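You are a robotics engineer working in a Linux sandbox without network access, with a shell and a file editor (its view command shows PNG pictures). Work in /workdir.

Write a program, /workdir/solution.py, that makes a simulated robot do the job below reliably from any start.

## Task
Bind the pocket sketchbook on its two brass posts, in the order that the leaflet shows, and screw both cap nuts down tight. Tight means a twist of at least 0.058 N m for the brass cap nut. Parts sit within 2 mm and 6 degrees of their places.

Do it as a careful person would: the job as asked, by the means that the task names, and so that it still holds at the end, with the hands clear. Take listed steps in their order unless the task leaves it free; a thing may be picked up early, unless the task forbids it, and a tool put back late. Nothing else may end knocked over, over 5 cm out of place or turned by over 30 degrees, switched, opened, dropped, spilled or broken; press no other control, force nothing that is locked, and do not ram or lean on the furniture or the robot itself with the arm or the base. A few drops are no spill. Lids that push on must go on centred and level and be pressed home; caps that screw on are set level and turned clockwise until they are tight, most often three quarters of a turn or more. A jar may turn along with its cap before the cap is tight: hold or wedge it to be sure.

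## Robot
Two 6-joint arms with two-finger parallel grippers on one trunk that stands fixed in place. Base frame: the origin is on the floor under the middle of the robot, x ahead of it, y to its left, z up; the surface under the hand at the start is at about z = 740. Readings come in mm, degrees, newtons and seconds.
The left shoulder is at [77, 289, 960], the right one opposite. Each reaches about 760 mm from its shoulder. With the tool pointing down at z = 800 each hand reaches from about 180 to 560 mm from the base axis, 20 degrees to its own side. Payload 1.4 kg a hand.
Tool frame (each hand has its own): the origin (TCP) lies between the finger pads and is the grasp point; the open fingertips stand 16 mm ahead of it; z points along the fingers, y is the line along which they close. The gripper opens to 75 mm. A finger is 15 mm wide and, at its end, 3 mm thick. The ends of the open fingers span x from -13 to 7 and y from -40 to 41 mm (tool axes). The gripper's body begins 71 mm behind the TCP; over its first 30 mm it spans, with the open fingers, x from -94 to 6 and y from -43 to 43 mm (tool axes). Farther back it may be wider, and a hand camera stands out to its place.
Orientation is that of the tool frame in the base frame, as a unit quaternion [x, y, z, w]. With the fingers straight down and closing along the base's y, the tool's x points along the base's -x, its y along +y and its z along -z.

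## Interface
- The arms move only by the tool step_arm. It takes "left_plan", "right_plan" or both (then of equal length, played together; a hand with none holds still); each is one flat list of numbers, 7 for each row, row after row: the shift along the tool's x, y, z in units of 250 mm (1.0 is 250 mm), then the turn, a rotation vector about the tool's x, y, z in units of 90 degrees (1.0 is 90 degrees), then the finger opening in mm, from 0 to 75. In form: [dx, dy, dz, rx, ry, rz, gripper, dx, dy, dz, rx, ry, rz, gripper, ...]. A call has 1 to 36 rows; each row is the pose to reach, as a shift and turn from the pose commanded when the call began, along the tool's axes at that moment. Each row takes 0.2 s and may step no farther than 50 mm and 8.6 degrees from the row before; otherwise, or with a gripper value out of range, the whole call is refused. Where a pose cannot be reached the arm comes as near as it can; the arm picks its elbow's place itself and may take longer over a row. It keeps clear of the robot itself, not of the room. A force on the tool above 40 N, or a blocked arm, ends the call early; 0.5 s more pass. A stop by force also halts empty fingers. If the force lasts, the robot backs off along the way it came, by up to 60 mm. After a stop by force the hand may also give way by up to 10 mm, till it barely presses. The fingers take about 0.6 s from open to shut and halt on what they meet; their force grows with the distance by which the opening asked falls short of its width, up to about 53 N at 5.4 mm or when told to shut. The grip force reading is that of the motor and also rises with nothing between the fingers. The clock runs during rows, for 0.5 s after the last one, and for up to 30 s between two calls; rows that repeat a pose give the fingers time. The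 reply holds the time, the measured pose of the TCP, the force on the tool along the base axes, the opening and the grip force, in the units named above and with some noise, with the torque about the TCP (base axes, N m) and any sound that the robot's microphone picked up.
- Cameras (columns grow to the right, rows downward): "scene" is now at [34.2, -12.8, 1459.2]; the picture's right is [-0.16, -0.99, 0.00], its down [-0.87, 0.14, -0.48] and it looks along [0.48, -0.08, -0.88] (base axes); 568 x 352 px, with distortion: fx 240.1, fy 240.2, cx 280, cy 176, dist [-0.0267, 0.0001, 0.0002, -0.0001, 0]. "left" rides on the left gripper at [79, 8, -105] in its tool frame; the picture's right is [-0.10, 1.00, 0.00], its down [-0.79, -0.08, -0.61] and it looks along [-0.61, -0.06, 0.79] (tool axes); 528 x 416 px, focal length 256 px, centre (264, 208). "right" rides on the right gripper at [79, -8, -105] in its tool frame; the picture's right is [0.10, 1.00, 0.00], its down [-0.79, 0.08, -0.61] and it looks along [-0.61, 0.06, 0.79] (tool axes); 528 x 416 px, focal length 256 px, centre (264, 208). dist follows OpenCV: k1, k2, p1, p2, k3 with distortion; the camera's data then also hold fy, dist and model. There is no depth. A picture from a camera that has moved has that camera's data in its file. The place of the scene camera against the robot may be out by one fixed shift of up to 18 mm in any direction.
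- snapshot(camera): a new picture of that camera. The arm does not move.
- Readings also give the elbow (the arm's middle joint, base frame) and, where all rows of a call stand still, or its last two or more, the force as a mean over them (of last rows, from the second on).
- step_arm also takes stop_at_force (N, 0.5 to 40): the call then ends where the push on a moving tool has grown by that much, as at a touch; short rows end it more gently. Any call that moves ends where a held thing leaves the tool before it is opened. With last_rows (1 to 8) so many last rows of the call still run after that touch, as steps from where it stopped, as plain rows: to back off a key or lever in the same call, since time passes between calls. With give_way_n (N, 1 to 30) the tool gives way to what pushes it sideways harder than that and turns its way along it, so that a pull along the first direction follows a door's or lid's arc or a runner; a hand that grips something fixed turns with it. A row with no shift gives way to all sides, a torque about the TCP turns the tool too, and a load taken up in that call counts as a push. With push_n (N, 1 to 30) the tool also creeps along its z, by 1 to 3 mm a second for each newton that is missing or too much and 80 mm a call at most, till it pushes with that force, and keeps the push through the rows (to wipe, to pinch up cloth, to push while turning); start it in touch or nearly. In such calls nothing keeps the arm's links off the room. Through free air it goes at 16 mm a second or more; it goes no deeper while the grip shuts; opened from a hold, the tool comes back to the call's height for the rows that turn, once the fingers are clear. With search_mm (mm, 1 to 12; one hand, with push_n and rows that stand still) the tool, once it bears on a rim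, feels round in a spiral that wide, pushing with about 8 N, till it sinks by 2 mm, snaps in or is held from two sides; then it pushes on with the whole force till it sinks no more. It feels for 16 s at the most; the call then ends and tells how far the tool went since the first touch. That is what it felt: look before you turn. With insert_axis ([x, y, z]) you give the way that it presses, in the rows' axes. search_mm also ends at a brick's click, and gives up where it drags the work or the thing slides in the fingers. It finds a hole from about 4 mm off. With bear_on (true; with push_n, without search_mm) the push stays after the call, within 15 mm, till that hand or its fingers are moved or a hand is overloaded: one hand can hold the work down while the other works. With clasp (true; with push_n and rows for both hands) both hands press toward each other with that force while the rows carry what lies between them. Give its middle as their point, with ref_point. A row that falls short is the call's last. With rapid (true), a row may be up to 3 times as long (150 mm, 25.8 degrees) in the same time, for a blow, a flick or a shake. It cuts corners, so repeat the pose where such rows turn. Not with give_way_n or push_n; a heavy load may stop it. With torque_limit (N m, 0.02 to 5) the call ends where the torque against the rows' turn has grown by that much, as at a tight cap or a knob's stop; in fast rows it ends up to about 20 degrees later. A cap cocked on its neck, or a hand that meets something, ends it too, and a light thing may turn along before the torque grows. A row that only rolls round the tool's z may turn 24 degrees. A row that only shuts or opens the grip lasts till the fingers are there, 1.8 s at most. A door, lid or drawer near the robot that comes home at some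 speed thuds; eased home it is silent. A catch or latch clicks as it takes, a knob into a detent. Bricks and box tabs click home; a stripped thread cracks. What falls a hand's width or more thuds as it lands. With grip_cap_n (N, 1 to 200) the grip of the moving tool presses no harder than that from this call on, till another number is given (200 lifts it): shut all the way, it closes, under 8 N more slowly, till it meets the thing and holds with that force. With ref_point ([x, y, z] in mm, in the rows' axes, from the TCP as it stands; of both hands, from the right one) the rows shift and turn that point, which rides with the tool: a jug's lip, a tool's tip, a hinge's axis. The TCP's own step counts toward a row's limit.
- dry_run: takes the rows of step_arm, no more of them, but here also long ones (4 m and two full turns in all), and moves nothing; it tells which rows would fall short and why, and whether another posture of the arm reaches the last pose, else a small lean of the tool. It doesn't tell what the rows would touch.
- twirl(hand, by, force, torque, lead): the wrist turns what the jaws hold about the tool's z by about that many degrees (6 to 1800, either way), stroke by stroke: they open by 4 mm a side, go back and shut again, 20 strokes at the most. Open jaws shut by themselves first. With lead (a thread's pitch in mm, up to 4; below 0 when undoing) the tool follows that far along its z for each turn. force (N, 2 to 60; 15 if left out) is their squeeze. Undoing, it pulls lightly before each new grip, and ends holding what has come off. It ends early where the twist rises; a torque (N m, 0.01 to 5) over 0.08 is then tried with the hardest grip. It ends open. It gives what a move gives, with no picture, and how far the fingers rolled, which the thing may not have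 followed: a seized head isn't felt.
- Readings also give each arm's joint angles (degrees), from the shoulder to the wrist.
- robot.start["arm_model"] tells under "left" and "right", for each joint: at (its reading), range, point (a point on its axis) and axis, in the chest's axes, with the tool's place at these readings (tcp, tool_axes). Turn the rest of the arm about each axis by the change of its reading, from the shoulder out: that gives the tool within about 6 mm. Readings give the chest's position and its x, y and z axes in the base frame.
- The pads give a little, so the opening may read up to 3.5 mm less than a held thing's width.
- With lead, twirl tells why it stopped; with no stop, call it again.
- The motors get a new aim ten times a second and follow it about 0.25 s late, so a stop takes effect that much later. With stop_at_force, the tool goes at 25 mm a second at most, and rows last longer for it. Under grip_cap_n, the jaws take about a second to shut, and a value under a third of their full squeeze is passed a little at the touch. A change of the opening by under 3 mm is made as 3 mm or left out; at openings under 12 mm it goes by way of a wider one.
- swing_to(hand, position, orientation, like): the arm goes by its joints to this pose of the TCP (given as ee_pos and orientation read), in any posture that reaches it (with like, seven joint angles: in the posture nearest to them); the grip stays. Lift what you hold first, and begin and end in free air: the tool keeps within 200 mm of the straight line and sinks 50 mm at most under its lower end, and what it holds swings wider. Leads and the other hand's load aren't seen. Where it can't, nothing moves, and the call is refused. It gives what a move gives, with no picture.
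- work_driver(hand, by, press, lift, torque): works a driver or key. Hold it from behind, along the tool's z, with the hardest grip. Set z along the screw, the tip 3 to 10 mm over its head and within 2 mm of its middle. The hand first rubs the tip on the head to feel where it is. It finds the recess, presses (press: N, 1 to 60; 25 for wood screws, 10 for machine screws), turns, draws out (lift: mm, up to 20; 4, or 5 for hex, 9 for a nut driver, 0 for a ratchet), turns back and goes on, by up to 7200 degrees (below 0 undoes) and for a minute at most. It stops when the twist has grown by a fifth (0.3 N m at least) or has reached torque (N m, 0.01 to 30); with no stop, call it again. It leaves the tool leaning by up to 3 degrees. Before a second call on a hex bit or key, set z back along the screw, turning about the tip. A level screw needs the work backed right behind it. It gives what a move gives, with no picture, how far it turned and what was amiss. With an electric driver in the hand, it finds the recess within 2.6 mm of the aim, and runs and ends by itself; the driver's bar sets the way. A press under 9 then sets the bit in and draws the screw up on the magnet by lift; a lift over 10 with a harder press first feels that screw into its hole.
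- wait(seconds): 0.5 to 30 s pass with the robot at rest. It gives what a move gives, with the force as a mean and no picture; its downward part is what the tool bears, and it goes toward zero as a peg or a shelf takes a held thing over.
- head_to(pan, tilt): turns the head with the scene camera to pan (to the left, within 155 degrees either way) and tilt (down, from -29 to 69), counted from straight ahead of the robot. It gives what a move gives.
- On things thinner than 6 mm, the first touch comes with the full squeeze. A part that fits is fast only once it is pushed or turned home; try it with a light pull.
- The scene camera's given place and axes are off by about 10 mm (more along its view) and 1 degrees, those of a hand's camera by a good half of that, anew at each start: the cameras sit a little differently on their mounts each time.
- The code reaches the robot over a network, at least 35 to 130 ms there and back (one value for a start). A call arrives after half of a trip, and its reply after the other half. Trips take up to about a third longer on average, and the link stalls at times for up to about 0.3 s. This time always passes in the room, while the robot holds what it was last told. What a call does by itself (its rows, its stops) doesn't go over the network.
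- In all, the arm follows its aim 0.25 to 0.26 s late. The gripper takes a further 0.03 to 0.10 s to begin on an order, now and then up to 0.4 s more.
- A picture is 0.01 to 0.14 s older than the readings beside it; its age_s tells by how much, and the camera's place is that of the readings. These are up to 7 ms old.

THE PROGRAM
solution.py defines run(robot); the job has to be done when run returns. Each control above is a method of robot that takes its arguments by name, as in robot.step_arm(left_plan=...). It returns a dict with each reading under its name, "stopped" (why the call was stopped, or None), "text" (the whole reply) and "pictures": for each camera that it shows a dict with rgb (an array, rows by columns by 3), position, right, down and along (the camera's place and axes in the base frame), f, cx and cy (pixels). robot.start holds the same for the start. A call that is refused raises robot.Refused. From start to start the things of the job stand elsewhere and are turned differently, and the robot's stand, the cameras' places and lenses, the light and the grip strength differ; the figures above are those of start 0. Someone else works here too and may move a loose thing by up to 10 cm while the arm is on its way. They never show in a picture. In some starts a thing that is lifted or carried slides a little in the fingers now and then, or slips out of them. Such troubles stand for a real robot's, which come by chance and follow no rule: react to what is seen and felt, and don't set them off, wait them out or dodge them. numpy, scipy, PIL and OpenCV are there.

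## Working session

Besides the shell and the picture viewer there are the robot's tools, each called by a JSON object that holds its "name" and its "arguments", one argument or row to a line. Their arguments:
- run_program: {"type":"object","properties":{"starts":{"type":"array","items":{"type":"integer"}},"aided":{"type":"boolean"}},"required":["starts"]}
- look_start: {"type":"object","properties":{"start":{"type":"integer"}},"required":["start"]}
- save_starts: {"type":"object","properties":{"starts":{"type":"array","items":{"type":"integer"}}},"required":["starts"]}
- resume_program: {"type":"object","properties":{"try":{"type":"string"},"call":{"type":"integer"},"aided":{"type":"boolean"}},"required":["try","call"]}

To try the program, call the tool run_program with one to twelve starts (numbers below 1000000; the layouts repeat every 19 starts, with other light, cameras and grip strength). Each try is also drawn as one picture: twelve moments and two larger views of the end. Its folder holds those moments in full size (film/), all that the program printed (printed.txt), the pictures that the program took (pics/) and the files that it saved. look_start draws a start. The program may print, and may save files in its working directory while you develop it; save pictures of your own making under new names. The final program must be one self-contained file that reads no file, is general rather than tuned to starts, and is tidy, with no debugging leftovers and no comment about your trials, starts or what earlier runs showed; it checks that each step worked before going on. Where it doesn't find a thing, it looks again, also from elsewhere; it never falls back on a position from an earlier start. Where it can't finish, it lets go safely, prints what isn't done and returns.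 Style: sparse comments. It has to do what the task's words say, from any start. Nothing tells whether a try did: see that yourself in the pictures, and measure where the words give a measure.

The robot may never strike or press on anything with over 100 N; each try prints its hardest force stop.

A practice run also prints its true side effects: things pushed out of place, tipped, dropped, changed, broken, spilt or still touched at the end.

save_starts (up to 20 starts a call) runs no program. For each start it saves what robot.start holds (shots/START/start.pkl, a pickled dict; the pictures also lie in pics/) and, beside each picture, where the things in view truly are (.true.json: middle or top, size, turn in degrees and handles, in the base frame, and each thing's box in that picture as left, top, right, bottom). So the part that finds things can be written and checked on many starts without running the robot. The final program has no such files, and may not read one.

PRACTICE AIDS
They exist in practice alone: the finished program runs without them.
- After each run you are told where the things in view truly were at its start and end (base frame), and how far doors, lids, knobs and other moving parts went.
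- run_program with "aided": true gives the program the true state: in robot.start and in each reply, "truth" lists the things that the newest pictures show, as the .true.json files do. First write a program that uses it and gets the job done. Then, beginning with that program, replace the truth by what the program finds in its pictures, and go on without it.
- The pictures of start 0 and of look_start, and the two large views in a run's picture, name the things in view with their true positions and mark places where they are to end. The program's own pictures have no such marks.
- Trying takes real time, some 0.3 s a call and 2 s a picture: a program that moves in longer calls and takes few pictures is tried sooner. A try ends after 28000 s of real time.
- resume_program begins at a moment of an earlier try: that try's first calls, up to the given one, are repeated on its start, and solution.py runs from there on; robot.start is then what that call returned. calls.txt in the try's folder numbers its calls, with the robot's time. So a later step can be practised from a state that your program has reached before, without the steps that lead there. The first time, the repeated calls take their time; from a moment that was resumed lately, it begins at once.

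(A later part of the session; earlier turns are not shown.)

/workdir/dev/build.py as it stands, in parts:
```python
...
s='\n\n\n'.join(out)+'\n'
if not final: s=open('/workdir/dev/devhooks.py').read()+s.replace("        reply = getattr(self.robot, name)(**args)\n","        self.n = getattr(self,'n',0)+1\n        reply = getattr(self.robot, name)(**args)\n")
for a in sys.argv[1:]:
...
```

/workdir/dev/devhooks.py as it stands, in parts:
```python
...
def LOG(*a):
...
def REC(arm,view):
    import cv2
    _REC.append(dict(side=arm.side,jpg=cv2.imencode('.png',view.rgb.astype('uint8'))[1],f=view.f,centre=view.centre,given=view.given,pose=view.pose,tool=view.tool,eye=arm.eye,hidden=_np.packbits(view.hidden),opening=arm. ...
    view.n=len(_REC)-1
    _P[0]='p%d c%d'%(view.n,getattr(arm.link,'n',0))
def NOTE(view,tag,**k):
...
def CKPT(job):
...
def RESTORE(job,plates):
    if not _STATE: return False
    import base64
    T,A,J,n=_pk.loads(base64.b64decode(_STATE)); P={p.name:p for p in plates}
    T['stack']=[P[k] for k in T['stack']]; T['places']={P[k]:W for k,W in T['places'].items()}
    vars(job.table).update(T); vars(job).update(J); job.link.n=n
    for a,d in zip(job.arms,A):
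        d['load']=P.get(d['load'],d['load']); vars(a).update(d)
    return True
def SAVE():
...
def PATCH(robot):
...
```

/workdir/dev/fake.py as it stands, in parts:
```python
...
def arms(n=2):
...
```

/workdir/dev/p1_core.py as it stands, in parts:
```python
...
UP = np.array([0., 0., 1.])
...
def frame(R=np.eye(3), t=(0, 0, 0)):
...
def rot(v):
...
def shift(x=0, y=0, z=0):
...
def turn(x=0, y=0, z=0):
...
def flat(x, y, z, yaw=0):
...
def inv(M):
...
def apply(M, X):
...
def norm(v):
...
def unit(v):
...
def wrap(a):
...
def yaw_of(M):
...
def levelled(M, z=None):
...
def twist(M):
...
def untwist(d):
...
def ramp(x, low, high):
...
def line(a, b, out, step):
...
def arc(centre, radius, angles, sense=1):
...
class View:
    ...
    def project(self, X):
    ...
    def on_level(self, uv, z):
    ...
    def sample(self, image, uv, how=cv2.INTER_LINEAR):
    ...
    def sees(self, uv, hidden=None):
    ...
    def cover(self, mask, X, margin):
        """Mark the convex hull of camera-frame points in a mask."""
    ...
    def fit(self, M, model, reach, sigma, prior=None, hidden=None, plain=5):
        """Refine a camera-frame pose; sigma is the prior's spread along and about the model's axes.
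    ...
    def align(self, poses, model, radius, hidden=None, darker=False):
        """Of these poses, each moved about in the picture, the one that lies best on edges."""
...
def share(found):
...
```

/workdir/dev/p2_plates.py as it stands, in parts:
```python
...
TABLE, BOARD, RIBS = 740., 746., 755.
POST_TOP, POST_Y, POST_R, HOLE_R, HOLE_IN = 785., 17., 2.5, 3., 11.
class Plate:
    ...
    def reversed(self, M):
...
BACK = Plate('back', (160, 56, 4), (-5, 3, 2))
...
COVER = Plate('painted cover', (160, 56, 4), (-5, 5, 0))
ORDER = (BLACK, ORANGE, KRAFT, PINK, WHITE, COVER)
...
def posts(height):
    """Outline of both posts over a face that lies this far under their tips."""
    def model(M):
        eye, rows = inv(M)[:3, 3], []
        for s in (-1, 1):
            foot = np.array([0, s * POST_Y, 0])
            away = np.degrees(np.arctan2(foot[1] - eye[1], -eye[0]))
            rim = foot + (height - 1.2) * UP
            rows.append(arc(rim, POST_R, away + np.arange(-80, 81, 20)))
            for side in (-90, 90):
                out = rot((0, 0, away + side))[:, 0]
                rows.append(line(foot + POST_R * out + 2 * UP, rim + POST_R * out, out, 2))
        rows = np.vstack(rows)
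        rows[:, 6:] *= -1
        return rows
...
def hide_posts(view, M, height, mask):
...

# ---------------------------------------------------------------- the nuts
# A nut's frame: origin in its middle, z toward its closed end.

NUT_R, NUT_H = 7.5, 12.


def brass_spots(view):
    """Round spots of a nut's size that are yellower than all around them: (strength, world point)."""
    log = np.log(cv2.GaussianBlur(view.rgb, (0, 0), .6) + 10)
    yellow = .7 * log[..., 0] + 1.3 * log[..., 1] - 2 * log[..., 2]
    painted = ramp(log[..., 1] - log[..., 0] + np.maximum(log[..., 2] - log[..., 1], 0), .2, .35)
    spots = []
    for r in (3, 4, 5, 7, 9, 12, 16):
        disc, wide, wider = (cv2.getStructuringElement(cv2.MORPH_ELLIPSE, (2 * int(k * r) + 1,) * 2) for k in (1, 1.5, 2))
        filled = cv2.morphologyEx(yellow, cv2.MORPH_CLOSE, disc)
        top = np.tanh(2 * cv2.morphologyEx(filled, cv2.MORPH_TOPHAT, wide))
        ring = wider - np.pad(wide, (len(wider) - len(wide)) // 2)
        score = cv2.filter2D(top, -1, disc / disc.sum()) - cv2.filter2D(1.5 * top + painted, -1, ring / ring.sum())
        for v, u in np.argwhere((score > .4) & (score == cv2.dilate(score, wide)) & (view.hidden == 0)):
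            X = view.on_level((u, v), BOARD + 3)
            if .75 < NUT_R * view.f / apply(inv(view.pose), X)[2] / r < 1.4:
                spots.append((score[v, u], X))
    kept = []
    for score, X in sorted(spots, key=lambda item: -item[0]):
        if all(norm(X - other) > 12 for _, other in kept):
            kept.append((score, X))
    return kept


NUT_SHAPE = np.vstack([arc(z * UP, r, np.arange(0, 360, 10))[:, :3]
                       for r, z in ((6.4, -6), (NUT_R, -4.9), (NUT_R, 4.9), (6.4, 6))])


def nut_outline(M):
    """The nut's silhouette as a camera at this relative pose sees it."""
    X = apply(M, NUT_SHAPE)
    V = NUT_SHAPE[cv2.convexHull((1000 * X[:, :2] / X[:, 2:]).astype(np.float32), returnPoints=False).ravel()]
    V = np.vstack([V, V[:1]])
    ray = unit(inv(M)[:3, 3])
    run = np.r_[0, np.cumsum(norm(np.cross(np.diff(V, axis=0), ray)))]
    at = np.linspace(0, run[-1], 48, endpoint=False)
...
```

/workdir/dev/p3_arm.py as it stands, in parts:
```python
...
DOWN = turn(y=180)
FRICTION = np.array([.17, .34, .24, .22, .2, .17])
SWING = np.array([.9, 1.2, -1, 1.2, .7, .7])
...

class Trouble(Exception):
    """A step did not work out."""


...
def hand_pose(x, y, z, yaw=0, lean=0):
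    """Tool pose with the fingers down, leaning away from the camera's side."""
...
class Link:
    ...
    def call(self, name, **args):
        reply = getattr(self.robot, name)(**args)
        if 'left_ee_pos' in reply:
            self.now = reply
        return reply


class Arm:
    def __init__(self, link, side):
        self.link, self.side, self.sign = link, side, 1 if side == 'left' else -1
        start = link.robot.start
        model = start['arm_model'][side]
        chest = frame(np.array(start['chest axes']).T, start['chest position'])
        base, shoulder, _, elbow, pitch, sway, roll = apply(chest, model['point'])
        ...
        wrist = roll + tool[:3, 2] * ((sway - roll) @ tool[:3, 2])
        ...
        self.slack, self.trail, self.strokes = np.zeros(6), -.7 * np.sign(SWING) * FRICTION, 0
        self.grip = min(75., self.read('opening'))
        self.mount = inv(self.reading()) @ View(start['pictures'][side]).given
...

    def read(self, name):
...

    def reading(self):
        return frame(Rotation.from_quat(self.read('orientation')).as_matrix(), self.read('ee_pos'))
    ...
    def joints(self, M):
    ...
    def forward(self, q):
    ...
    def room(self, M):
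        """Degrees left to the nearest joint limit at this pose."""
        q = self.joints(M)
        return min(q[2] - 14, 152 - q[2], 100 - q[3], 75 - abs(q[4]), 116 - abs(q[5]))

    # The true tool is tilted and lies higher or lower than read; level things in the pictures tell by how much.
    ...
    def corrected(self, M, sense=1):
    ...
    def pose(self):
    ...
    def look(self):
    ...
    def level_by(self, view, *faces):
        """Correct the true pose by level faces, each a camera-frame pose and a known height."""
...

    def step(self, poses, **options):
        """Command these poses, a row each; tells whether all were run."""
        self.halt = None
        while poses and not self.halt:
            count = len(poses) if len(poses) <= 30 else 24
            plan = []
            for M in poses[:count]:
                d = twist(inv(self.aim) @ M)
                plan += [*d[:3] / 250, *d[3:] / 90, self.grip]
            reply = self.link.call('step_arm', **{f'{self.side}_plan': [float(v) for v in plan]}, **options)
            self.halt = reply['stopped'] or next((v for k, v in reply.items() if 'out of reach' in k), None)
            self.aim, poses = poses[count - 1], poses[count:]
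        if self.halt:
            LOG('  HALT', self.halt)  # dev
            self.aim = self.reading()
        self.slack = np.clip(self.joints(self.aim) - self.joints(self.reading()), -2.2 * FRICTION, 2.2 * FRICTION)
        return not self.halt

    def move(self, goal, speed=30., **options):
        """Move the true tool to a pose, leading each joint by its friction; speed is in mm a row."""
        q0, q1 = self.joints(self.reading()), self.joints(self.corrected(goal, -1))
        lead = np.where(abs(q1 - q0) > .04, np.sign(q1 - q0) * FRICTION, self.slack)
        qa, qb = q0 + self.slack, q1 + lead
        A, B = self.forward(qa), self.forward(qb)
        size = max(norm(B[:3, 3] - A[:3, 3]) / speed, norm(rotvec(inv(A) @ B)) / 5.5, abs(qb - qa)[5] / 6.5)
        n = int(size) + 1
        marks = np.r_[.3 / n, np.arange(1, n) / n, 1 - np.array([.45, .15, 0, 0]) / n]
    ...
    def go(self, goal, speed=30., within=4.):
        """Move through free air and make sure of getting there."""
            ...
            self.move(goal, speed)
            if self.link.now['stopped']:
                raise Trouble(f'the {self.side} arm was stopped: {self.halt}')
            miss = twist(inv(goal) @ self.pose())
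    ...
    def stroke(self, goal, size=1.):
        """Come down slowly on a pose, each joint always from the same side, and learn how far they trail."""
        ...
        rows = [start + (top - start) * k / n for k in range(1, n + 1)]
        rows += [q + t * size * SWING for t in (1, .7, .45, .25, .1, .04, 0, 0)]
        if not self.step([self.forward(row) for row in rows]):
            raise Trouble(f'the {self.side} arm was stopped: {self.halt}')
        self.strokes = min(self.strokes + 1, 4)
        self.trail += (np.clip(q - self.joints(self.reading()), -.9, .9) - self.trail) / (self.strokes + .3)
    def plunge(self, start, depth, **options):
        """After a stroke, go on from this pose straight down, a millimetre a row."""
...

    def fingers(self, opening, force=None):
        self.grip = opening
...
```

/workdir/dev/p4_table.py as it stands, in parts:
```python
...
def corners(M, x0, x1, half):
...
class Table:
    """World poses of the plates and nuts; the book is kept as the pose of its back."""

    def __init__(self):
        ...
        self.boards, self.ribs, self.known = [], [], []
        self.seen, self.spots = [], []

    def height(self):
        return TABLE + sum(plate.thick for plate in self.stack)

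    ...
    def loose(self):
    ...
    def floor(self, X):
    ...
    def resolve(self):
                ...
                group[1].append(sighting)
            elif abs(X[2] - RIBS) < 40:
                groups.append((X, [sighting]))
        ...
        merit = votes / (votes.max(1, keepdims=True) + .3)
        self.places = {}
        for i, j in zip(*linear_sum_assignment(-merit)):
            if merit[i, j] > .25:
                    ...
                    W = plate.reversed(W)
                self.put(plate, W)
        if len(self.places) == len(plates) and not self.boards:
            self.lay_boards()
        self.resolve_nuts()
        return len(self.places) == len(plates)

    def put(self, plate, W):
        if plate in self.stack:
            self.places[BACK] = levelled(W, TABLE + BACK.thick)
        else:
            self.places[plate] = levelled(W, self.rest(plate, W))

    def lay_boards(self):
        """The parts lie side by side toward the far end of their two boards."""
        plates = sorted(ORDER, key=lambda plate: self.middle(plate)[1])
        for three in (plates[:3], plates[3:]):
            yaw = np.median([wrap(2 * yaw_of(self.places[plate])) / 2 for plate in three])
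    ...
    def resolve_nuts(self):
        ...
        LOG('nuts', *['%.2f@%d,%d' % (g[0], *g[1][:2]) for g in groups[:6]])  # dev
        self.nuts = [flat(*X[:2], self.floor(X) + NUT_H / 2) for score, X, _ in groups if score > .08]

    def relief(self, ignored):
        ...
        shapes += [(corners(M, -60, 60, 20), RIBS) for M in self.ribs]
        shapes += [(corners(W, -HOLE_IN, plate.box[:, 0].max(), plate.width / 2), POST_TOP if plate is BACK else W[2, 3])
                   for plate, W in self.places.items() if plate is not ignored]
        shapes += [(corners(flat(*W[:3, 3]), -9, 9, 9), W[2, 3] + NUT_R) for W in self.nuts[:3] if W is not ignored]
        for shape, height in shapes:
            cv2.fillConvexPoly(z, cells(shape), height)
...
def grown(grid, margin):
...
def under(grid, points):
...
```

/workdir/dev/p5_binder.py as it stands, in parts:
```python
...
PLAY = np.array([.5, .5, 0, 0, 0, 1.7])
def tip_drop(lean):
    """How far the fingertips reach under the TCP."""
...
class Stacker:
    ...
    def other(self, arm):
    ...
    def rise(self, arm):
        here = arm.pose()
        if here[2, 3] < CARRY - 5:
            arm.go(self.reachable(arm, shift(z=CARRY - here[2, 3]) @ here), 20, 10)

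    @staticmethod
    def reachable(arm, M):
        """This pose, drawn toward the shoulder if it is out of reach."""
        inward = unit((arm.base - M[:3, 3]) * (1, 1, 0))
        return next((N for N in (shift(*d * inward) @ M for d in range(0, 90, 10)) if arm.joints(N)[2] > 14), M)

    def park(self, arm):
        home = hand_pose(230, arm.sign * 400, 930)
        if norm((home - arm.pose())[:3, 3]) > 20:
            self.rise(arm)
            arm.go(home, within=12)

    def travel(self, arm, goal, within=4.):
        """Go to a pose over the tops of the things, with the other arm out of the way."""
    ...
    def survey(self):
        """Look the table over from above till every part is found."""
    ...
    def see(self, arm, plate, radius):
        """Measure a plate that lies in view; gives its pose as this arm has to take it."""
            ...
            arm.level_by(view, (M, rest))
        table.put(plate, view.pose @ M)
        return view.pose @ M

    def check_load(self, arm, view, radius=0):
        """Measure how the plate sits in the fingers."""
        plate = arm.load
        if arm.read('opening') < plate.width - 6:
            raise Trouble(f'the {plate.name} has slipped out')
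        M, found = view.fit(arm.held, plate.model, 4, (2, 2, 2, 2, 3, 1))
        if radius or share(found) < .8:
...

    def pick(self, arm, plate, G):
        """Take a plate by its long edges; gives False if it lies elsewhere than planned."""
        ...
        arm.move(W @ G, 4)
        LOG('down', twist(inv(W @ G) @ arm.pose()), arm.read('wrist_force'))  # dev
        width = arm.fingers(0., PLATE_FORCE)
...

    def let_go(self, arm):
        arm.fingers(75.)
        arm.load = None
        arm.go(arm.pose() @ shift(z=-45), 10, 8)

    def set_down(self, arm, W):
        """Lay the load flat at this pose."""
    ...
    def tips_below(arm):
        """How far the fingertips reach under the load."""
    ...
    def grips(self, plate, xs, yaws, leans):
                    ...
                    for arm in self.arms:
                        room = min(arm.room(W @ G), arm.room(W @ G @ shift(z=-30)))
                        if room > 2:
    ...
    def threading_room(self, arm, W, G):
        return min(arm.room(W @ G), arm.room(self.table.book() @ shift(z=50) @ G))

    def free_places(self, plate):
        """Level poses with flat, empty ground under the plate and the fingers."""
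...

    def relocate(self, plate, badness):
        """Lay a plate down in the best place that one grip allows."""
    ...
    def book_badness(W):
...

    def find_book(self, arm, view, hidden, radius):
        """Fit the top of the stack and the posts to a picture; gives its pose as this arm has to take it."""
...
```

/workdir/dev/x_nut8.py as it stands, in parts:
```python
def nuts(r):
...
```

View /workdir/tmp/a.png

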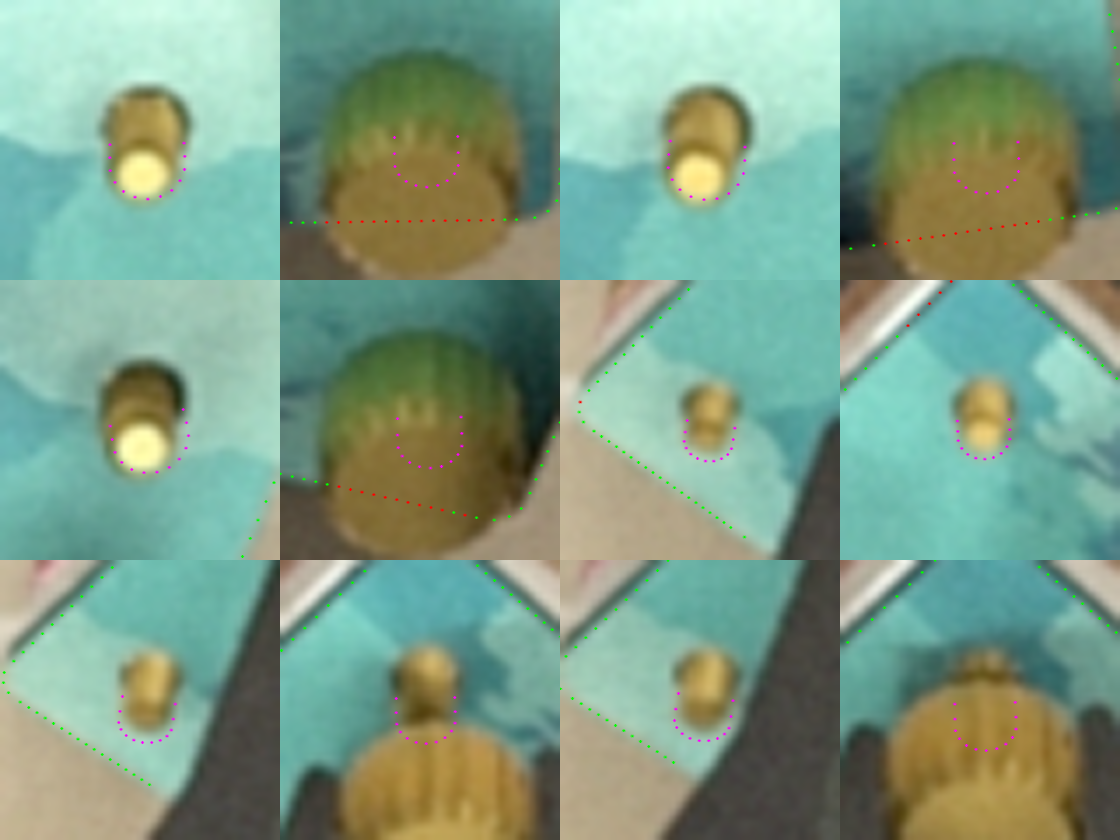

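```bash
cd /workdir/dev; mkdir -p old; cp p[1-5]_*.py old/; python3 - <<'E'
import re
# ---- p2
s=open('p2_plates.py').read()
s=s.replace("rows.append(arc(rim, POST_R, away + np.arange(-80, 81, 20)))","rows.append(arc(rim, POST_R - .2, away + np.arange(-80, 81, 20)))")
i=s.index('# ---------------------------------------------------------------- the nuts')
s=s[:i]+'''# ---------------------------------------------------------------- the nuts
# A nut's frame: origin in its middle, z toward its closed end.

NUT_R, NUT_END, NUT_HALF, NUT_WALL = 7.5, 6.2, 6., 4.7
NUT_SHAPE = np.vstack([arc(s * z * UP, r, np.arange(0, 360, 10))[:, :3]
                       for r, z in ((NUT_END, NUT_HALF), (NUT_R, NUT_WALL)) for s in (-1, 1)])
AXES = np.array([rot((0, 0, a)) @ rot((0, t, 0)) @ UP for t in range(0, 91, 6)
                 for a in np.linspace(0, 360, 1 + int(60 * np.sin(np.radians(t))), endpoint=False)])


def nut_outline(M):
    """The nut's silhouette as a camera at this relative pose sees it."""
    X = apply(M, NUT_SHAPE)
    V = NUT_SHAPE[cv2.convexHull((1000 * X[:, :2] / X[:, 2:]).astype(np.float32), returnPoints=False).ravel()]
    V = np.vstack([V, V[:1]])
    ray = unit(inv(M)[:3, 3])
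    run = np.r_[0, np.cumsum(norm(np.cross(np.diff(V, axis=0), ray)))]
    at = np.linspace(0, run[-1], 48, endpoint=False)
    P, Q, R = (np.c_[[np.interp(at + d, run, V[:, k], period=run[-1]) for k in range(3)]].T for d in (0, -.3, .3))
    return np.c_[P, unit(R - Q), unit(np.outer(P @ ray, ray) - P)]


NUT = SimpleNamespace(name='nut', width=2 * NUT_R, thick=NUT_HALF, box=NUT_SHAPE)


def yellowness(view):
    return np.log(cv2.GaussianBlur(view.rgb, (0, 0), .6) + 10) @ np.float32([.7, 1.3, -2])


def brass_spots(view):
    """Round spots of a nut's size that are yellower than all around them: (strength, world point)."""
    log, yellow = np.log(cv2.GaussianBlur(view.rgb, (0, 0), .6) + 10), yellowness(view)
    painted = ramp(log[..., 1] - log[..., 0] + np.maximum(log[..., 2] - log[..., 1], 0), .2, .35)
    spots = []
    for r in (3, 4, 5, 7, 9, 12, 16):
        disc, wide, wider = (cv2.getStructuringElement(cv2.MORPH_ELLIPSE, (2 * int(k * r) + 1,) * 2) for k in (1, 1.5, 2))
        filled = cv2.morphologyEx(yellow, cv2.MORPH_CLOSE, disc)
        top = np.tanh(2 * cv2.morphologyEx(filled, cv2.MORPH_TOPHAT, wide))
        ring = wider - np.pad(wide, (len(wider) - len(wide)) // 2)
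        score = cv2.filter2D(top, -1, disc / disc.sum()) - cv2.filter2D(1.5 * top + painted, -1, ring / ring.sum())
        for v, u in np.argwhere((score > .4) & (score == cv2.dilate(score, wide)) & (view.hidden == 0)):
            X = view.on_level((u, v), BOARD + 3)
            if .75 < NUT_R * view.f / apply(inv(view.pose), X)[2] / r < 1.4:
                spots.append((score[v, u], X))
    kept = []
    for score, X in sorted(spots, key=lambda item: -item[0]):
        if all(norm(X - other) > 12 for _, other in kept):
            kept.append((score, X))
    return kept


class Sighting:
    """A loose nut near a world point, in one picture: its middle, and the misfit of each of the AXES."""

    def __init__(self, view, X):
        self.view, self.ray = view, unit(X - view.pose[:3, 3])
        across = unit(np.cross(self.ray, view.pose[:3, 0]))
        spokes = np.array([rot(a * self.ray) @ across for a in np.arange(0, 360, 7.5)])
        radii, yellow = np.arange(2, 15, .15), yellowness(view)
        for spread in (8, 8, 4, 3, 3):
            uv = view.project(X + radii[:, None] * spokes[:, None])
            fall = -cv2.GaussianBlur(np.gradient(view.sample(yellow, uv, cv2.INTER_CUBIC), axis=1), (0, 0), 3, sigmaY=.5)
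            fall = np.maximum(fall, 0) * np.exp(-((radii - 8.1) / spread) ** 2) + 1e-9
            rgb = cv2.GaussianBlur(view.sample(view.rgb, uv, cv2.INTER_CUBIC), (0, 0), 1.5, sigmaY=.5)
            r = radii[(fall * norm(np.gradient(rgb, axis=1)) ** (spread < 8)).argmax(1)]
            weight = np.minimum(fall.max(1) / np.median(fall.max(1)), 1) * view.sees(uv[:, radii < 10]).all(1)
            weight, odd, d = weight * np.roll(weight, 24), (r - np.roll(r, 24)) / 2, np.zeros(3)
            for _ in range(5):
                w = weight / (1 + ((odd - spokes @ d) / .5) ** 2)
                d = np.linalg.lstsq(spokes * w[:, None], odd * w, rcond=1e-3)[0]
            X = X + d
        self.X, self.ray = X, unit(X - view.pose[:3, 3])
        along = abs(AXES @ spokes.T)
        support = np.maximum(*(a * np.sqrt(1 - along ** 2) + b * along for a, b in ((NUT_R, NUT_WALL), (NUT_END, NUT_HALF))))
        miss = r - spokes @ d - (support[:, None] / np.maximum(spokes @ spokes.T, 1e-3)).min(2)
        size = np.median(miss, 1)
        outline = (np.log1p(((miss - size[:, None]) / .2) ** 2) @ weight + 9) / (weight.sum() + 1) + (size / .8) ** 2
        rim, normal = self.end_face(AXES, NUT_END, np.arange(-70, 71, 10))
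        inner, outer = (view.sample(view.log, view.project(rim + k * normal), cv2.INTER_CUBIC) for k in (-.5, .5))
        contrast = np.sqrt(norm(inner - outer)).mean(1) + 1e-9
        self.misfit = outline + 2 * (1 - contrast / contrast.max())

    def end_face(self, axes, radius, angles):
        """For each axis, points of a circle on the end that shows, and the circle's normals in the picture."""
        facing = axes * np.where(axes @ self.ray > 0, -1, 1)[:, None]
        side = unit(np.cross(facing, self.ray))
        a = np.radians(angles)[:, None]
        out = np.cos(a) * np.cross(facing, side)[:, None] + np.sin(a) * side[:, None]
        return self.X + NUT_HALF * facing[:, None] + radius * out, unit(np.cross(np.cross(facing[:, None], out), self.ray))

    def closed_end(self, axis):
        """Evidence that the axis points to the closed end: the open one shows a dark bore."""
        bore, ring = (np.median(self.view.sample(self.view.rgb.sum(2), self.view.project(
            self.end_face(axis[None], radius, np.arange(0, 360, 30))[0]))) for radius in (1, 4.5))
        LOG('  end', axis @ self.ray, bore / ring)  # dev
        return -np.sign(axis @ self.ray) * ramp(abs(axis @ self.ray), .25, .6) * np.clip(bore / ring - .8, -.2, .2)
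'''
open('p2_plates.py','w').write(s)
s=open('p1_core.py').read()
s=s.replace('import cv2\nimport numpy','from types import SimpleNamespace\n\nimport cv2\nimport numpy')
open('p1_core.py','w').write(s)

# ---- p3
s=open('p3_arm.py').read()
s=s.replace('''        """Degrees left to the nearest joint limit at this pose."""
        q = self.joints(M)
        return min(q[2] - 14, 152 - q[2], 100 - q[3], 75 - abs(q[4]), 116 - abs(q[5]))
''','''        """About the degrees left to the nearest joint limit, or to the robot's own stand."""
        q = self.joints(M)
        tip, camera, body, wrist = apply(M, HAND)
        clear = min(tip[0] - 205, body[0] - 230, wrist[0] - 205, max(camera[0] - 186, camera[2] - 860),
                    norm((camera - self.base)[:2]) - 80)
        return min(q[2] - 14, 152 - q[2], 100 - q[3], 75 - abs(q[4]), 116 - abs(q[5]), clear / 1.5)

    def reachable(self, M):
        """This pose, or the nearest one that the arm can take."""
        out = unit((M[:3, 3] - self.base) * (1, 1, 0))
        near = (frame(rot(a * np.cross(out, UP)) @ M[:3, :3], M[:3, 3] + d * out) for d, a in NUDGES)
        return next((N for N in near if self.room(N) > 0), M)

    def azimuth(self, X):
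        return np.degrees(np.arctan2(X[1] - self.base[1], X[0] - self.base[0]))
''')
s=s.replace('''

class Trouble(''','''
HAND = np.array([(0, 0, 10), (85, 0, -110), (-44, 0, -110), (-44, 0, -200)], float)
NUDGES = sorted(((d, a) for d in range(-80, 81, 10) for a in range(0, 21, 5)), key=lambda n: abs(n[0]) + 3 * n[1])


class Trouble(''',1)
old=s[s.index("    def step(self"):s.index("    def move(self")]
s=s.replace(old,'''    def step(self, poses, **options):
        """Command these poses, a row each; tells whether all were run."""
        self.halt, alarms = None, 0
        while poses and not self.halt:
            count = len(poses) if len(poses) <= 30 else 24
            plan, openings = [], self.link.openings()
            for M in poses[:count]:
                d = twist(inv(self.aim) @ M)
                plan += [*d[:3] / 250, *d[3:] / 90, self.grip]
            reply = self.link.call('step_arm', **{f'{self.side}_plan': [float(v) for v in plan]}, **options)
            self.halt = reply['stopped'] or next((v for k, v in reply.items() if 'out of reach' in k), None)
            self.aim = self.reading() if self.halt else poses[count - 1]
            if self.halt: LOG('  HALT', self.halt, openings, self.link.openings())  # dev
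            # One layer of a clamped stack may lose touch with a pad while the grip still holds.
            if 'left the tool' in str(self.halt) and abs(self.link.openings() - openings).max() < 2 and alarms < 6:
                self.halt, alarms = None, alarms + 1
                count = np.argmin([norm(twist(inv(self.aim) @ M)) for M in poses[:count]])
            poses = poses[count:]
        self.slack = np.clip(self.joints(self.aim) - self.joints(self.reading()), -2.2 * FRICTION, 2.2 * FRICTION)
        return not self.halt

    def run(self, rows):
        if not self.step([self.forward(q) for q in rows]):
            raise Trouble(f'the {self.side} arm was stopped: {self.halt}')

''')
s=s.replace('''        rows += [q + t * size * SWING for t in (1, .7, .45, .25, .1, .04, 0, 0)]
        if not self.step([self.forward(row) for row in rows]):
            raise Trouble(f'the {self.side} arm was stopped: {self.halt}')
''','''        self.run(rows + [q + t * size * SWING for t in (1, .7, .45, .25, .1, .04, 0, 0)])
''')
s=s.replace('''    def fingers(self''','''    def follow(self, poses, free=False):
        """Keep the true tool on a path that begins where it is; in free air, learn what the joints lack."""
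        q = np.array([self.joints(self.corrected(M, -1)) for M in poses])
        rows = list(q + self.lack + FRICTION * np.tanh(np.gradient(q, axis=0) / .08))
        self.run(rows + rows[-1:])
        if free:
            self.lack += .5 * np.clip(q[-1] - self.joints(self.reading()), -.6, .6)

    def fingers(self''')
s=s.replace("        self.grip = min(75.","        self.lack = np.zeros(6)\n        self.grip = min(75.")
s=s.replace('''            self.now = reply
        return reply
''','''            self.now = reply
        return reply

    def openings(self):
        return np.array([self.now['left_opening'], self.now['right_opening']])
''')
s=s.replace("            if self.link.now['stopped']:\n","            if self.halt and self.link.now['stopped']:\n")
open('p3_arm.py','w').write(s)

# ---- p4
s=open('p4_table.py').read()
s=s.replace('''        self.seen, self.spots = [], []

    def height''','''        self.seen, self.spots = [], []
        self.turns, self.tight = {}, set()

    def height''')
s=s.replace('''"""World poses of the plates and nuts; the book is kept as the pose of its back."""''','''"""World poses of the plates, places of the loose nuts, and how far the nut on each post has been turned."""''')
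s=s.replace("            elif abs(X[2] - RIBS) < 40:","            elif abs(X[2] - RIBS) < 40 and abs(X[1]) < 560 and X[0] < 680:")
s=s.replace('''        self.places = {}
        for i, j in zip''','''        missing = set(plates)
        for i, j in zip''')
s=s.replace('''                self.put(plate, W)
        if len(self.places) == len(plates) and not self.boards:
            self.lay_boards()
        self.resolve_nuts()
        return len(self.places) == len(plates)
''','''                self.put(plate, W)
                missing.remove(plate)
        if not missing and not self.boards:
            self.lay_boards()
        self.resolve_nuts()
        return not missing
''')
s=s.replace('''    def put(self, plate, W):
        if plate in self.stack:
            self.places[BACK] = levelled(W, TABLE + BACK.thick)
        else:
            self.places[plate] = levelled(W, self.rest(plate, W))
''','''    def put(self, plate, W):
        """Note a plate's pose; a layer of the book stays the way round that it was."""
        if plate in self.stack[1:] and W[:3, 0] @ self.places[BACK][:3, 0] < 0:
            W = plate.reversed(W)
        if plate in self.stack:
            self.places[BACK] = levelled(W, TABLE + BACK.thick)
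        else:
            self.places[plate] = levelled(W, self.rest(plate, W))
        return W
''')
s=s.replace("self.nuts = [flat(*X[:2], self.floor(X) + NUT_H / 2) for score, X, _ in groups if score > .08]","self.nuts = [np.r_[X[:2], self.floor(X) + NUT_HALF] for score, X, _ in groups[:5] if score > .06]")
s=s.replace('''        shapes += [(corners(flat(*W[:3, 3]), -9, 9, 9), W[2, 3] + NUT_R) for W in self.nuts[:3] if W is not ignored]
''','''        shapes += [(corners(shift(*X), -9, 9, 9), X[2] + NUT_R) for X in self.nuts[:2 - len(self.turns)] if X is not ignored]
''')
s=s.replace("POST_TOP if plate is BACK else W[2, 3])","POST_TOP + 9 if plate is BACK else W[2, 3])")
open('p4_table.py','w').write(s)

# ---- p5
s=open('p5_binder.py').read()
old=s[s.index("    @staticmethod\n    def reachable"):s.index("    def park(")]
s=s.replace(old,'')
s=re.sub(r'self\.reachable\(arm, ','arm.reachable(',s)
s=s.replace('''        table.put(plate, view.pose @ M)
        return view.pose @ M

    def check_load''','''        return table.put(plate, view.pose @ M)

    def check_load''')
s=s.replace('''        """Measure how the plate sits in the fingers."""
        plate = arm.load
        if arm.read('opening') < plate.width - 6:
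            raise Trouble(f'the {plate.name} has slipped out')
''','''        """Measure how the load sits in the fingers."""
        plate = arm.load
        if not arm.holds():
            raise Trouble(f'the {plate.name} has slipped out')
        if plate is NUT:
            return self.check_nut(arm, view)
''')
s=s.replace('''    def pick(self, arm, plate, G):''','''    @staticmethod
    def check_nut(arm, view):
        starts = [arm.held @ shift(x) for x in (0, -2.5, 2.5)]
        fits = [view.fit(M, nut_outline, 3, (3, .3, .5, .1, .1, .1), plain=3) for M in starts]
        M, found = max(fits, key=lambda f: np.nansum(f[1]) - norm((f[0] - arm.held)[:3, 3]))
        NOTE(view, 'held', M=M, rows=nut_outline(M), found=found)  # dev
        LOG('held nut', share(found), np.isfinite(found).sum(), (arm.eye @ M)[:3, 3])  # dev
        if share(found) > .6:
            arm.held = M

    def pick(self, arm, plate, G):''')
s=s.replace('''        arm.go(arm.reachable(shift(z=25) @ arm.pose()), 8, 8)
        if top is plate:
            self.check_load(arm, arm.look(), 10)
        return True
''','''        arm.go(arm.reachable(shift(z=25 if top is plate else 12) @ arm.pose()), 8, 8)
        if top is plate:
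            self.check_load(arm, arm.look(), 10)
        return True
''')
s=s.replace('''        self.travel(arm, arm.reachable(shift(z=25) @ W @ inv(G)))
        if plate is not BACK or len(self.table.stack) == 1:
            self.check_load(arm, arm.look())
''','''        if plate is BACK and len(self.table.stack) > 1 and norm((arm.pose() @ G - W)[:2, 3]) < 200:
            arm.go(shift(z=14) @ W @ inv(G), 12)
        else:
            self.travel(arm, arm.reachable(shift(z=25) @ W @ inv(G)))
        if plate is not BACK or len(self.table.stack) == 1:
            self.check_load(arm, arm.look())
''')
s=s.replace("room = min(arm.room(W @ G), arm.room(W @ G @ shift(z=-30)))","room = arm.access(W @ G)")
old=s[s.index("    def relocate("):s.index("    @staticmethod\n    def book_badness")]
s=s.replace(old,'''    def relocate(self, plate, badness, gain=0.):
        """Lay a plate down in the best place that one grip allows; gives False if none is better by this much."""
        bare = plate is not BACK or len(self.table.stack) == 1
        balance = 50 if plate is BACK and bare else plate.mid
        grips = self.grips(plate, (30, 50, 70, 90, 110, 135), (0, 180), range(-26, 31, 8) if bare else (-4, 6, 16))
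        grips = [(cost + abs(apply(inv(self.table.places[plate]), apply(self.table.places[plate] @ G, (0, 0, 0)))[0] - balance) / 20, arm, G)
                 for cost, arm, G in grips]
        grips = sorted(grips, key=lambda g: g[0])[:40]
        limit, best = badness(self.table.places[plate]) - gain, (np.inf,)
        for bad, W in sorted(((badness(W), W) for W in self.free_places(plate)), key=lambda p: p[0]):
            for cost, arm, G in grips:
                if bad >= limit or bad + cost >= best[0]:
                    break
                if arm.access(W @ G) > 5:
                    best = bad + cost, arm, G, W
        if len(best) == 1:
            return False
        _, arm, G, W = best
        LOG('relocate', plate.name, best[0], arm.side, G[0, 3], twist(G @ DOWN)[3:], 'to', W[:3, 3], yaw_of(W))  # dev
        if self.pick(arm, plate, G):
            self.set_down(arm, W)
            self.see(arm, self.table.stack[-1] if plate is BACK else plate, 16)
        return True

'''.replace("abs(apply(inv(self.table.places[plate]), apply(self.table.places[plate] @ G, (0, 0, 0)))[0] - balance) / 20, arm, G)\n                 for cost","abs(G[0, 3] - balance) / 20, arm, G) for cost"))
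i=s.index("    def find_book(")
s=s[:i]+'''    def look_at_book(self, arm):
        """A picture, and its mask of all that hides the book."""
        view = arm.look()
        hidden = view.hidden.copy()
        if arm.load:
            self.check_load(arm, view)
            view.cover(hidden, apply(arm.held, arm.load.box), 2)
        return view, hidden

    def hide_nuts(self, view, M, hidden):
        hidden = hidden.copy()
        for side in self.table.turns:
            view.cover(hidden, apply(M @ shift(y=side * POST_Y, z=NUT_HALF + 2), NUT_SHAPE * (1, 1, 1.4)), 2)
        return hidden

    def find_book(self, arm, view, hidden, radius, tilt=.25):
        """Fit the top of the stack and the posts to a picture; gives its pose as this arm has to take it."""
        table = self.table
        top, height = table.stack[-1], POST_TOP - table.height()
        layers = -np.cumsum([plate.thick for plate in table.stack[::-1]])
        near = top.outline[top.outline[:, 0] < 70]
        guess = inv(view.pose) @ table.book()
        marks = [near[::2], posts(height)(guess)]
        if apply(inv(guess), (0, 0, 0))[0] < -40:
            marks += [line((-HOLE_IN, -24, z), (-HOLE_IN, 24, z), (-1, 0, 0), 6) for z in layers]
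        weight = .4 * ramp(height, 0, 20)

        def model(M):
            return np.vstack([top.outline, posts(height)(M)])

        tries = []
        for yaw in (0, -4, 4, -8, 8):
            M = view.align([guess @ shift(z=z) @ turn(z=yaw) for z in (-6, -3, 0, 3, 6)], np.vstack(marks), radius, hidden)
            mask = self.hide_nuts(view, M, hidden)
            M, found = view.fit(M, model, 4, (4, 4, 4, tilt, tilt, 3), hidden=mask, plain=3)
            outline, tips = np.split(found, [len(top.outline)])
            tries.append(((1 - weight) * share(outline) + weight * share(tips if np.isfinite(tips).any() else outline), M, found))
            if tries[-1][0] > (.88 if radius > 10 else .8):
                break
        quality, M, found = max(tries, key=lambda t: t[0])
        NOTE(view, 'book', M=M, rows=model(M), found=found)  # dev
        LOG('book', quality, len(tries), twist(inv(guess) @ M))  # dev
        if quality < .6:
            raise Trouble('the book is not where it was')
        arm.level_by(view, (M, table.height()))
        return table.put(top, view.pose @ M)

    def lower(self, arm, place, aside, nudges, depth):
        """Bring the load over the post tips, to this place in the book's frame, and down on them by this depth.
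        Gives the gap reached and the tool's pose for a gap."""
        table, load = self.table, arm.load
        top, height = table.stack[-1], POST_TOP - table.height()
        book, seat, nudge = table.book(), np.eye(4), 0

        def goal(gap):
            return book @ place @ shift(nudge, 0, height + gap + load.thick)

        def over(gap, x=0):
            return goal(gap) @ shift(x) @ inv(arm.eye @ arm.held)

        def track():
            nonlocal book
            view, hidden = self.look_at_book(arm)
            M = inv(view.pose) @ book @ seat
            hidden = hide_posts(view, M, height, self.hide_nuts(view, M, hidden))
            spread = (1.2, 1.5, .5, .15, .15, .5)
            fits = [view.fit(M, top.outline, 4, spread, hidden=hidden, plain=3)]
            if share(fits[0][1]) < .92:
                fits += [view.fit(M @ shift(*d), top.outline, 4, spread, hidden=hidden, plain=3)
                         for d in ((0, -2.5), (0, 2.5), (-1.5, -2), (1.5, -2), (-1.5, 2), (1.5, 2))]
            M, found = max(fits, key=lambda f: np.nansum(f[1]) - 2 * np.sum(f[1] == 0))
            NOTE(view, 'top', M=M, rows=top.outline, found=found)  # dev
            _d = twist(inv(book @ seat) @ view.pose @ M)[[0, 1, 2, 5]]  # dev
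            book = view.pose @ M @ inv(seat)
            LOG('track', share(found), int(np.isfinite(found).sum()), _d, 'E', twist(inv(goal(0)) @ view.pose @ arm.held), arm.read('wrist_force'))  # dev
            return twist(inv(goal(0)) @ view.pose @ arm.held)

        tilt = 1.5 if height > 25 else .25
        self.travel(arm, arm.reachable(over(45, aside / 2)))
        book = self.find_book(arm, *self.look_at_book(arm), 30, tilt)
        for nudge in nudges:
            arm.stroke(over(8 if aside else 15, aside))
            view, hidden = self.look_at_book(arm)
            M = inv(view.pose) @ self.find_book(arm, view, hidden, 8, tilt)
            M, hidden = inv(view.pose) @ table.book() if False else M, self.hide_nuts(view, M, hidden)
            T = view.fit(M, top.outline, 2.5, (1, 1, .2, .1, .1, 1), hidden=hide_posts(view, M, height, hidden.copy()), plain=3)[0]
            P = view.fit(T, posts(height), 2.5, (.4, .4, .05, .05, .05, 1.2), hidden=hidden, plain=3)[0]
            seat = untwist(np.clip(twist(inv(P) @ T), -PLAY, PLAY))
            book = view.pose @ T @ inv(seat)
            for k in range(6):
                arm.stroke(over(4.5))
                miss = track()
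                if norm(miss[:2]) + .3 * abs(miss[5]) < (1.2 if k else .5) and abs(miss[2] - 4.5) < 2 and norm(miss[3:5]) < 1.5:
                    break
            arm.plunge(over(4.5), 10.5)
            gap = track()[2]
            table.put(top, book)
            if gap < -depth:
                return gap, over
            arm.stroke(over(8))
        raise Trouble(f'the {load.name} does not go on')

    def thread(self, arm):
        """Lower the held plate over both posts and lay it on the stack."""
        table, plate = self.table, arm.load
        gap, over = self.lower(arm, np.eye(4), 15, (0, 0, .7, -.7, 0), 2.5)
        rest = max(self.tips_below(arm), 0) + 4 - (POST_TOP - table.height())
        if gap > rest + 1:
            arm.plunge(over(gap), gap - rest)
        LOG('release', self.tips_below(arm), twist(inv(over(rest)) @ arm.pose()), arm.read('wrist_force'))  # dev
        table.stack.append(plate)
        del table.places[plate]
        self.let_go(arm)
        self.find_book(arm, *self.look_at_book(arm), 24, 1.5)

    def stack_next(self):
        """One step toward the next layer."""
        plate = self.table.loose()[0]
        if self.book_badness(self.table.places[BACK]) > 6 and self.relocate(BACK, self.book_badness, 3):
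            return
        W = self.table.places[plate]
        grips = [g for g in self.grips(plate, (30,), (0,), (12, 19, 26)) if self.threading_room(g[1], W, g[2]) > 4]
        if grips:
            _, arm, G = grips[0]
            if self.pick(arm, plate, G):
                self.thread(arm)
        elif not self.relocate(plate, self.turning_badness):
            raise Trouble(f'the {plate.name} cannot be reached')
'''
s=s.replace('''            M = inv(view.pose) @ self.find_book(arm, view, hidden, 8, tilt)
            M, hidden = inv(view.pose) @ table.book() if False else M, self.hide_nuts(view, M, hidden)
''','''            book = self.find_book(arm, view, hidden, 8, tilt)
            M = inv(view.pose) @ book
            hidden = self.hide_nuts(view, M, hidden)
''')
s=s.replace("return min(arm.room(W @ G), arm.room(self.table.book() @ shift(z=50) @ G))","return min(arm.room(W @ G), arm.room(self.table.book() @ shift(z=POST_TOP + 12 - self.table.height()) @ G))")
open('p5_binder.py','w').write(s)
s=open('p3_arm.py').read()
s=s.replace('''    def reachable(self, M):''','''    def access(self, M):
        return min(self.room(M), self.room(M @ shift(z=-30)))

    def reachable(self, M):''')
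s=s.replace('''    def reading(self):''','''    def holds(self):
        return self.load is not None and abs(self.read('opening') - self.load.width) < 4.5

    def reading(self):''')
open('p3_arm.py','w').write(s)
E
cat > p6_nuts.py <<'E'
from p5_binder import *  # dev
# ---------------------------------------------------------------- the nuts

NUT_DEPTH, NUT_FORCE, TIGHT_FORCE, HOLD_FORCE, STROKE_OPENING = 11., 20., 45., 25., 26.
RUN_DOWN, TIGHT_TWIST = 4.5 * 360, .19
LEANS = (-34, -26, -16, -8, 0, 8, 16, 24, 32)
HOLD = hand_pose(138, 0, tip_drop(30) - sum(plate.thick for plate in (BACK,) + ORDER), 180, 30)
# Fingertips, then the other low points of the hand.
TIPS = np.array([(x, y, z) for x, z in ((5.6, 16), (-6.8, 14.1), (-14, 6)) for y in (-20, -12, 12, 20)])
BULK = np.array([(x, y, z) for x, z in ((-50, -36), (-94, -71), (-96, -150), (96, -92), (7, -45)) for y in (-45, 0, 45)])


def nut_grip(X, yaw, lean=0):
    return hand_pose(*X, yaw, lean) @ shift(z=-NUT_DEPTH)


def post_grip(book, side, heading):
    """Tool pose round the nut on a post, with the fingertips just over the cover."""
    return levelled(book) @ hand_pose(0, side * POST_Y, 19, heading)


def intrusion(relief, M, points):
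    P = apply(M, points)
    return np.maximum(under(relief, P) - P[:, 2], 0)


class Binder(Stacker):
    def sight(self, arm, X, radius):
        """The loose nut that shows best near a place, or None."""
        view = arm.look()
        view.hidden = self.hide_nuts(view, inv(view.pose) @ self.table.book(), view.hidden)
        spots = [view.on_level(view.project(P), X[2]) for _, P in brass_spots(view)[:6] if norm((P - X)[:2]) < radius]
        best = min((Sighting(view, P) for P in [X] + spots), key=lambda s: s.misfit.min() + norm(s.X - X) / 150)
        NOTE(view, 'nut', M=inv(view.pose) @ frame(rot(np.degrees(np.cross(UP, AXES[best.misfit.argmin()])) * 1.2), best.X), rows=NUT_SHAPE[36:72:3])  # dev
        LOG('sight', best.misfit.min(), best.misfit[0], best.X, norm(best.X - X), len(spots))  # dev
        return best if best.misfit.min() < 3 else None

    def inspect(self, X):
        """Look at a loose nut from three sides: its middle and the way to its closed end, or None."""
        sightings = []
        for roll in (0, -60, 60) * 2:
            arm = min(self.arms, key=lambda arm: norm(X - arm.base))
            arm.grip = 75.
            self.travel(arm, arm.reachable(nut_grip(X, arm.azimuth(X) + roll) @ shift(z=-50)), 8)
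            seen = self.sight(arm, X, 130)
            if seen:
                sightings = [s for s in sightings if norm(np.cross(seen.X - s.X, s.ray)) < 12] + [seen]
                X = seen.X
            elif roll and not sightings:
                return None
            if len(sightings) >= 3:
                break
        if len(sightings) < 2:
            return None
        across = [np.eye(3) - np.outer(s.ray, s.ray) for s in sightings]
        X = np.linalg.solve(sum(across) + .02 * np.eye(3), sum(A @ s.X for A, s in zip(across, sightings)) + .02 * X)
        misfit = np.mean([s.misfit for s in sightings], 0)
        axis = AXES[np.argmin(misfit + .4 * ((AXES[:, 2] > .05) & (AXES[:, 2] < 1)))]
        closed = sum(s.closed_end(axis) for s in sightings)
        LOG('inspect', X, axis, misfit.min(), misfit[0], closed, self.table.floor(X))  # dev
        return (X, axis if closed >= 0 else -axis) if misfit.min() < 2.8 else None

    def nut_grips(self, X, axis):
        """The workable grips on a loose nut: (cost, arm, yaw, lean, the nut's pitch toward the camera)."""
        relief = self.table.relief(X)[0]
        soft, wide = cv2.GaussianBlur(relief, (0, 0), 1.5), grown(relief, 8)
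        out = []
        for yaw in range(-180, 180, 10):
            ahead, aside, up = rot((0, 0, -yaw)) @ axis
            for lean in LEANS if abs(aside) < .28 else ():
                G = nut_grip(X, yaw, lean)
                crowding = under(soft, apply(G, TIPS)).mean() - TABLE + intrusion(wide + 4, G, BULK).max()
                for arm in self.arms:
                    room = arm.access(G)
                    if room > 2:
                        cost = crowding + 4 * abs(aside) + 3 * ramp(room, 14, 2) + abs(arm.joints(G)[5]) / 100
                        out.append((cost, arm, yaw, lean, np.degrees(np.arctan2(-ahead, up))))
        return sorted(out, key=lambda g: g[0])

    def nut_places(self, arm, X, lean):
        """The best flat, free and handy place to let go of a nut with this lean: (cost, point, yaw)."""
        relief, known = self.table.relief(X)
        high, low, wide = grown(relief, 28), -grown(-relief, 28), grown(relief, 8)
        points = np.array([(x, y, 0) for x in range(300, 540, 15) for y in range(-450, 451, 15)], float)
        points[:, 2] = under(high, points)
        points = points[(points[:, 2] <= BOARD) & (points[:, 2] == under(low, points)) & (under(-grown(-known.astype(np.float32), 30), points) > 0)]
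        costs = abs(norm((points - arm.base)[:, :2]) - 340) / 40 + norm((points - X)[:, :2]) / 150
        for k in np.argsort(costs)[:150]:
            for roll in (0, -30, 30, -60, 60):
                P, yaw = points[k] + 9.5 * UP, arm.azimuth(points[k]) + roll
                G = nut_grip(P, yaw, lean)
                if arm.access(G) > 6 and not intrusion(wide + 4, G, BULK).any():
                    return costs[k], points[k], yaw
        return np.inf, None, None

    def take_nut(self, arm, X, yaw, lean):
        arm.grip = 36.
        self.travel(arm, arm.reachable(nut_grip(X, yaw, lean) @ shift(z=-32)))
        for back in (15, 0, 0, 0):
            seen = self.sight(arm, X, 12)
            if not seen:
                return False
            X = seen.view.on_level(seen.view.project(seen.X), X[2])
            x, y, z = apply(inv(arm.pose()), X)
            LOG('  in tool', x, y, z, arm.read('wrist_force'))  # dev
            if abs(x) < 2 and abs(y) < 3.5 and z < NUT_DEPTH + 2:
                break
            arm.stroke(nut_grip(X, yaw, lean) @ shift(z=-back), .6)
        x, _, z = apply(inv(arm.pose()), X)
        arm.load, arm.held = NUT, inv(arm.eye) @ shift(x, 0, max(z, 10)) @ DOWN
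        LOG('width', arm.fingers(0., NUT_FORCE))  # dev
        arm.fingers(0., NUT_FORCE) if arm.grip else None
        if not arm.holds():
            raise Trouble('the fingers missed the nut')
        arm.go(arm.reachable(shift(z=25) @ arm.pose()), 8, 8)
        return True

    def put_nut(self, arm, P, yaw, lean, pitch):
        """Let the nut down on the ground at P; it stands up by itself if it is nearer upright than lying."""
        a = np.radians(pitch)
        X = P + UP * max(NUT_R * abs(np.sin(a)) + NUT_WALL * abs(np.cos(a)), NUT_END * abs(np.sin(a)) + NUT_HALF * abs(np.cos(a)))
        goal = hand_pose(*X, yaw, lean) @ shift(*-(arm.eye @ arm.held)[:3, 3])
        self.travel(arm, arm.reachable(shift(z=22) @ goal))
        if not arm.holds():
            raise Trouble('the nut has slipped out')
        arm.stroke(shift(z=6) @ goal, .6)
        arm.plunge(shift(z=6) @ goal, 8)
        LOG('put', twist(inv(goal) @ arm.pose()), arm.read('wrist_force'))  # dev
        arm.fingers(26.)
        self.let_go(arm, 40.)
        self.table.nuts.insert(0, P + NUT_HALF * UP)

    def window(self, arm, book, side, headings=range(-170, 180, 10)):
        """The best run of headings, counted from the book's, for a stroke on a post: (merit, first, last)."""
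        rooms = [arm.access(post_grip(book, side, h)) for h in headings]
        runs = [(j - i + min(*rooms[i:j + 1], 14) / 2 + 1.5 * (55 < abs(headings[j]) < 155), headings[j], headings[i])
                for j in range(len(rooms)) for i in range(max(j - 11, 0), j - 2) if min(rooms[i:j + 1]) > 2]
        return max(runs, default=(0, 0, 0))

    def within_reach(self, arm, sides):
        """Move the book if this arm can turn a nut on none of these posts; gives True if it can as it lies."""
        def badness(W):
            W = levelled(W, self.table.height())
            return 19 - max(self.window(arm, W, side)[0] for side in sides) if abs(yaw_of(W)) < 31 or W[2, 3] < 0 else 19

        if max(self.window(arm, self.table.book(), side)[0] for side in sides) > 9:
            return True
        if not self.relocate(BACK, self.book_badness, 1):
            raise Trouble('the posts cannot be reached')
        return False

    def cap_next(self):
        """One step toward setting a nut on a bare post."""
        table = self.table
        if not table.nuts:
            self.survey()
            if not table.nuts:
                raise Trouble('no loose nut was found')
        found = self.inspect(table.nuts.pop(0))
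        if not found:
            return
        X, axis = found
        table.nuts = [X] + [P for P in table.nuts if norm((P - X)[:2]) > 45]
        grips = self.nut_grips(X, axis)
        if not grips:
            raise Trouble('the nut cannot be reached')
        direct = [g for g in grips if g[3] == 0 and g[0] < grips[0][0] + 4]
        if axis[2] > .97 and direct:
            _, arm, yaw, _, _ = direct[0]
            bare = [side for side in (1, -1) if side not in table.turns]
            if self.within_reach(arm, bare):
                side = max(bare, key=lambda side: self.window(arm, table.book(), side)[0] + .1 * side * arm.sign)
                if self.take_nut(arm, X, yaw, 0):
                    del table.nuts[0]
                    self.set_on(arm, side)
            return
        places = {(arm, lean): self.nut_places(arm, X, lean) for arm in {g[1] for g in grips} for lean in LEANS}

        def badness(grip, lean):
            pitch = abs(wrap(grip[4] - grip[3] + lean))
            return grip[0] + places[grip[1], lean][0] + pitch / 8 + 8 * ramp(pitch, 35, 50) + (abs(grip[3]) + abs(lean)) / 40

        grip, after = min(((grip, lean) for grip in grips for lean in LEANS), key=lambda option: badness(*option))
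        _, arm, yaw, lean, pitch = grip
        _, P, heading = places[arm, after]
        LOG('right', arm.side, yaw, lean, pitch, 'to', P, heading, after, badness(grip, after))  # dev
        if P is None:
            raise Trouble('there is no place to stand the nut up')
        if self.take_nut(arm, X, yaw, lean):
            del table.nuts[0]
            self.put_nut(arm, P, heading, after, pitch - lean + after)

    def approach(self, arm, side, first, last):
        """Measure the book from above at both ends of a stroke."""
        for heading in (last, first):
            self.travel(arm, arm.reachable(shift(z=60) @ post_grip(self.table.book(), side, heading)))
            book = self.find_book(arm, *self.look_at_book(arm), 30, 1.5)
        return book

    def set_on(self, arm, side):
        """Set the held nut on a post and run it down, short of the cover."""
        _, first, last = self.window(arm, self.table.book(), side)
        self.approach(arm, side, first, last)
        self.lower(arm, flat(0, side * POST_Y, 0, first), 0, (0, 1.2, -1.2, 2.4, -2.4, 0), 1.5)
        CKPT(self)  # dev
        self.table.turns[side] = 0
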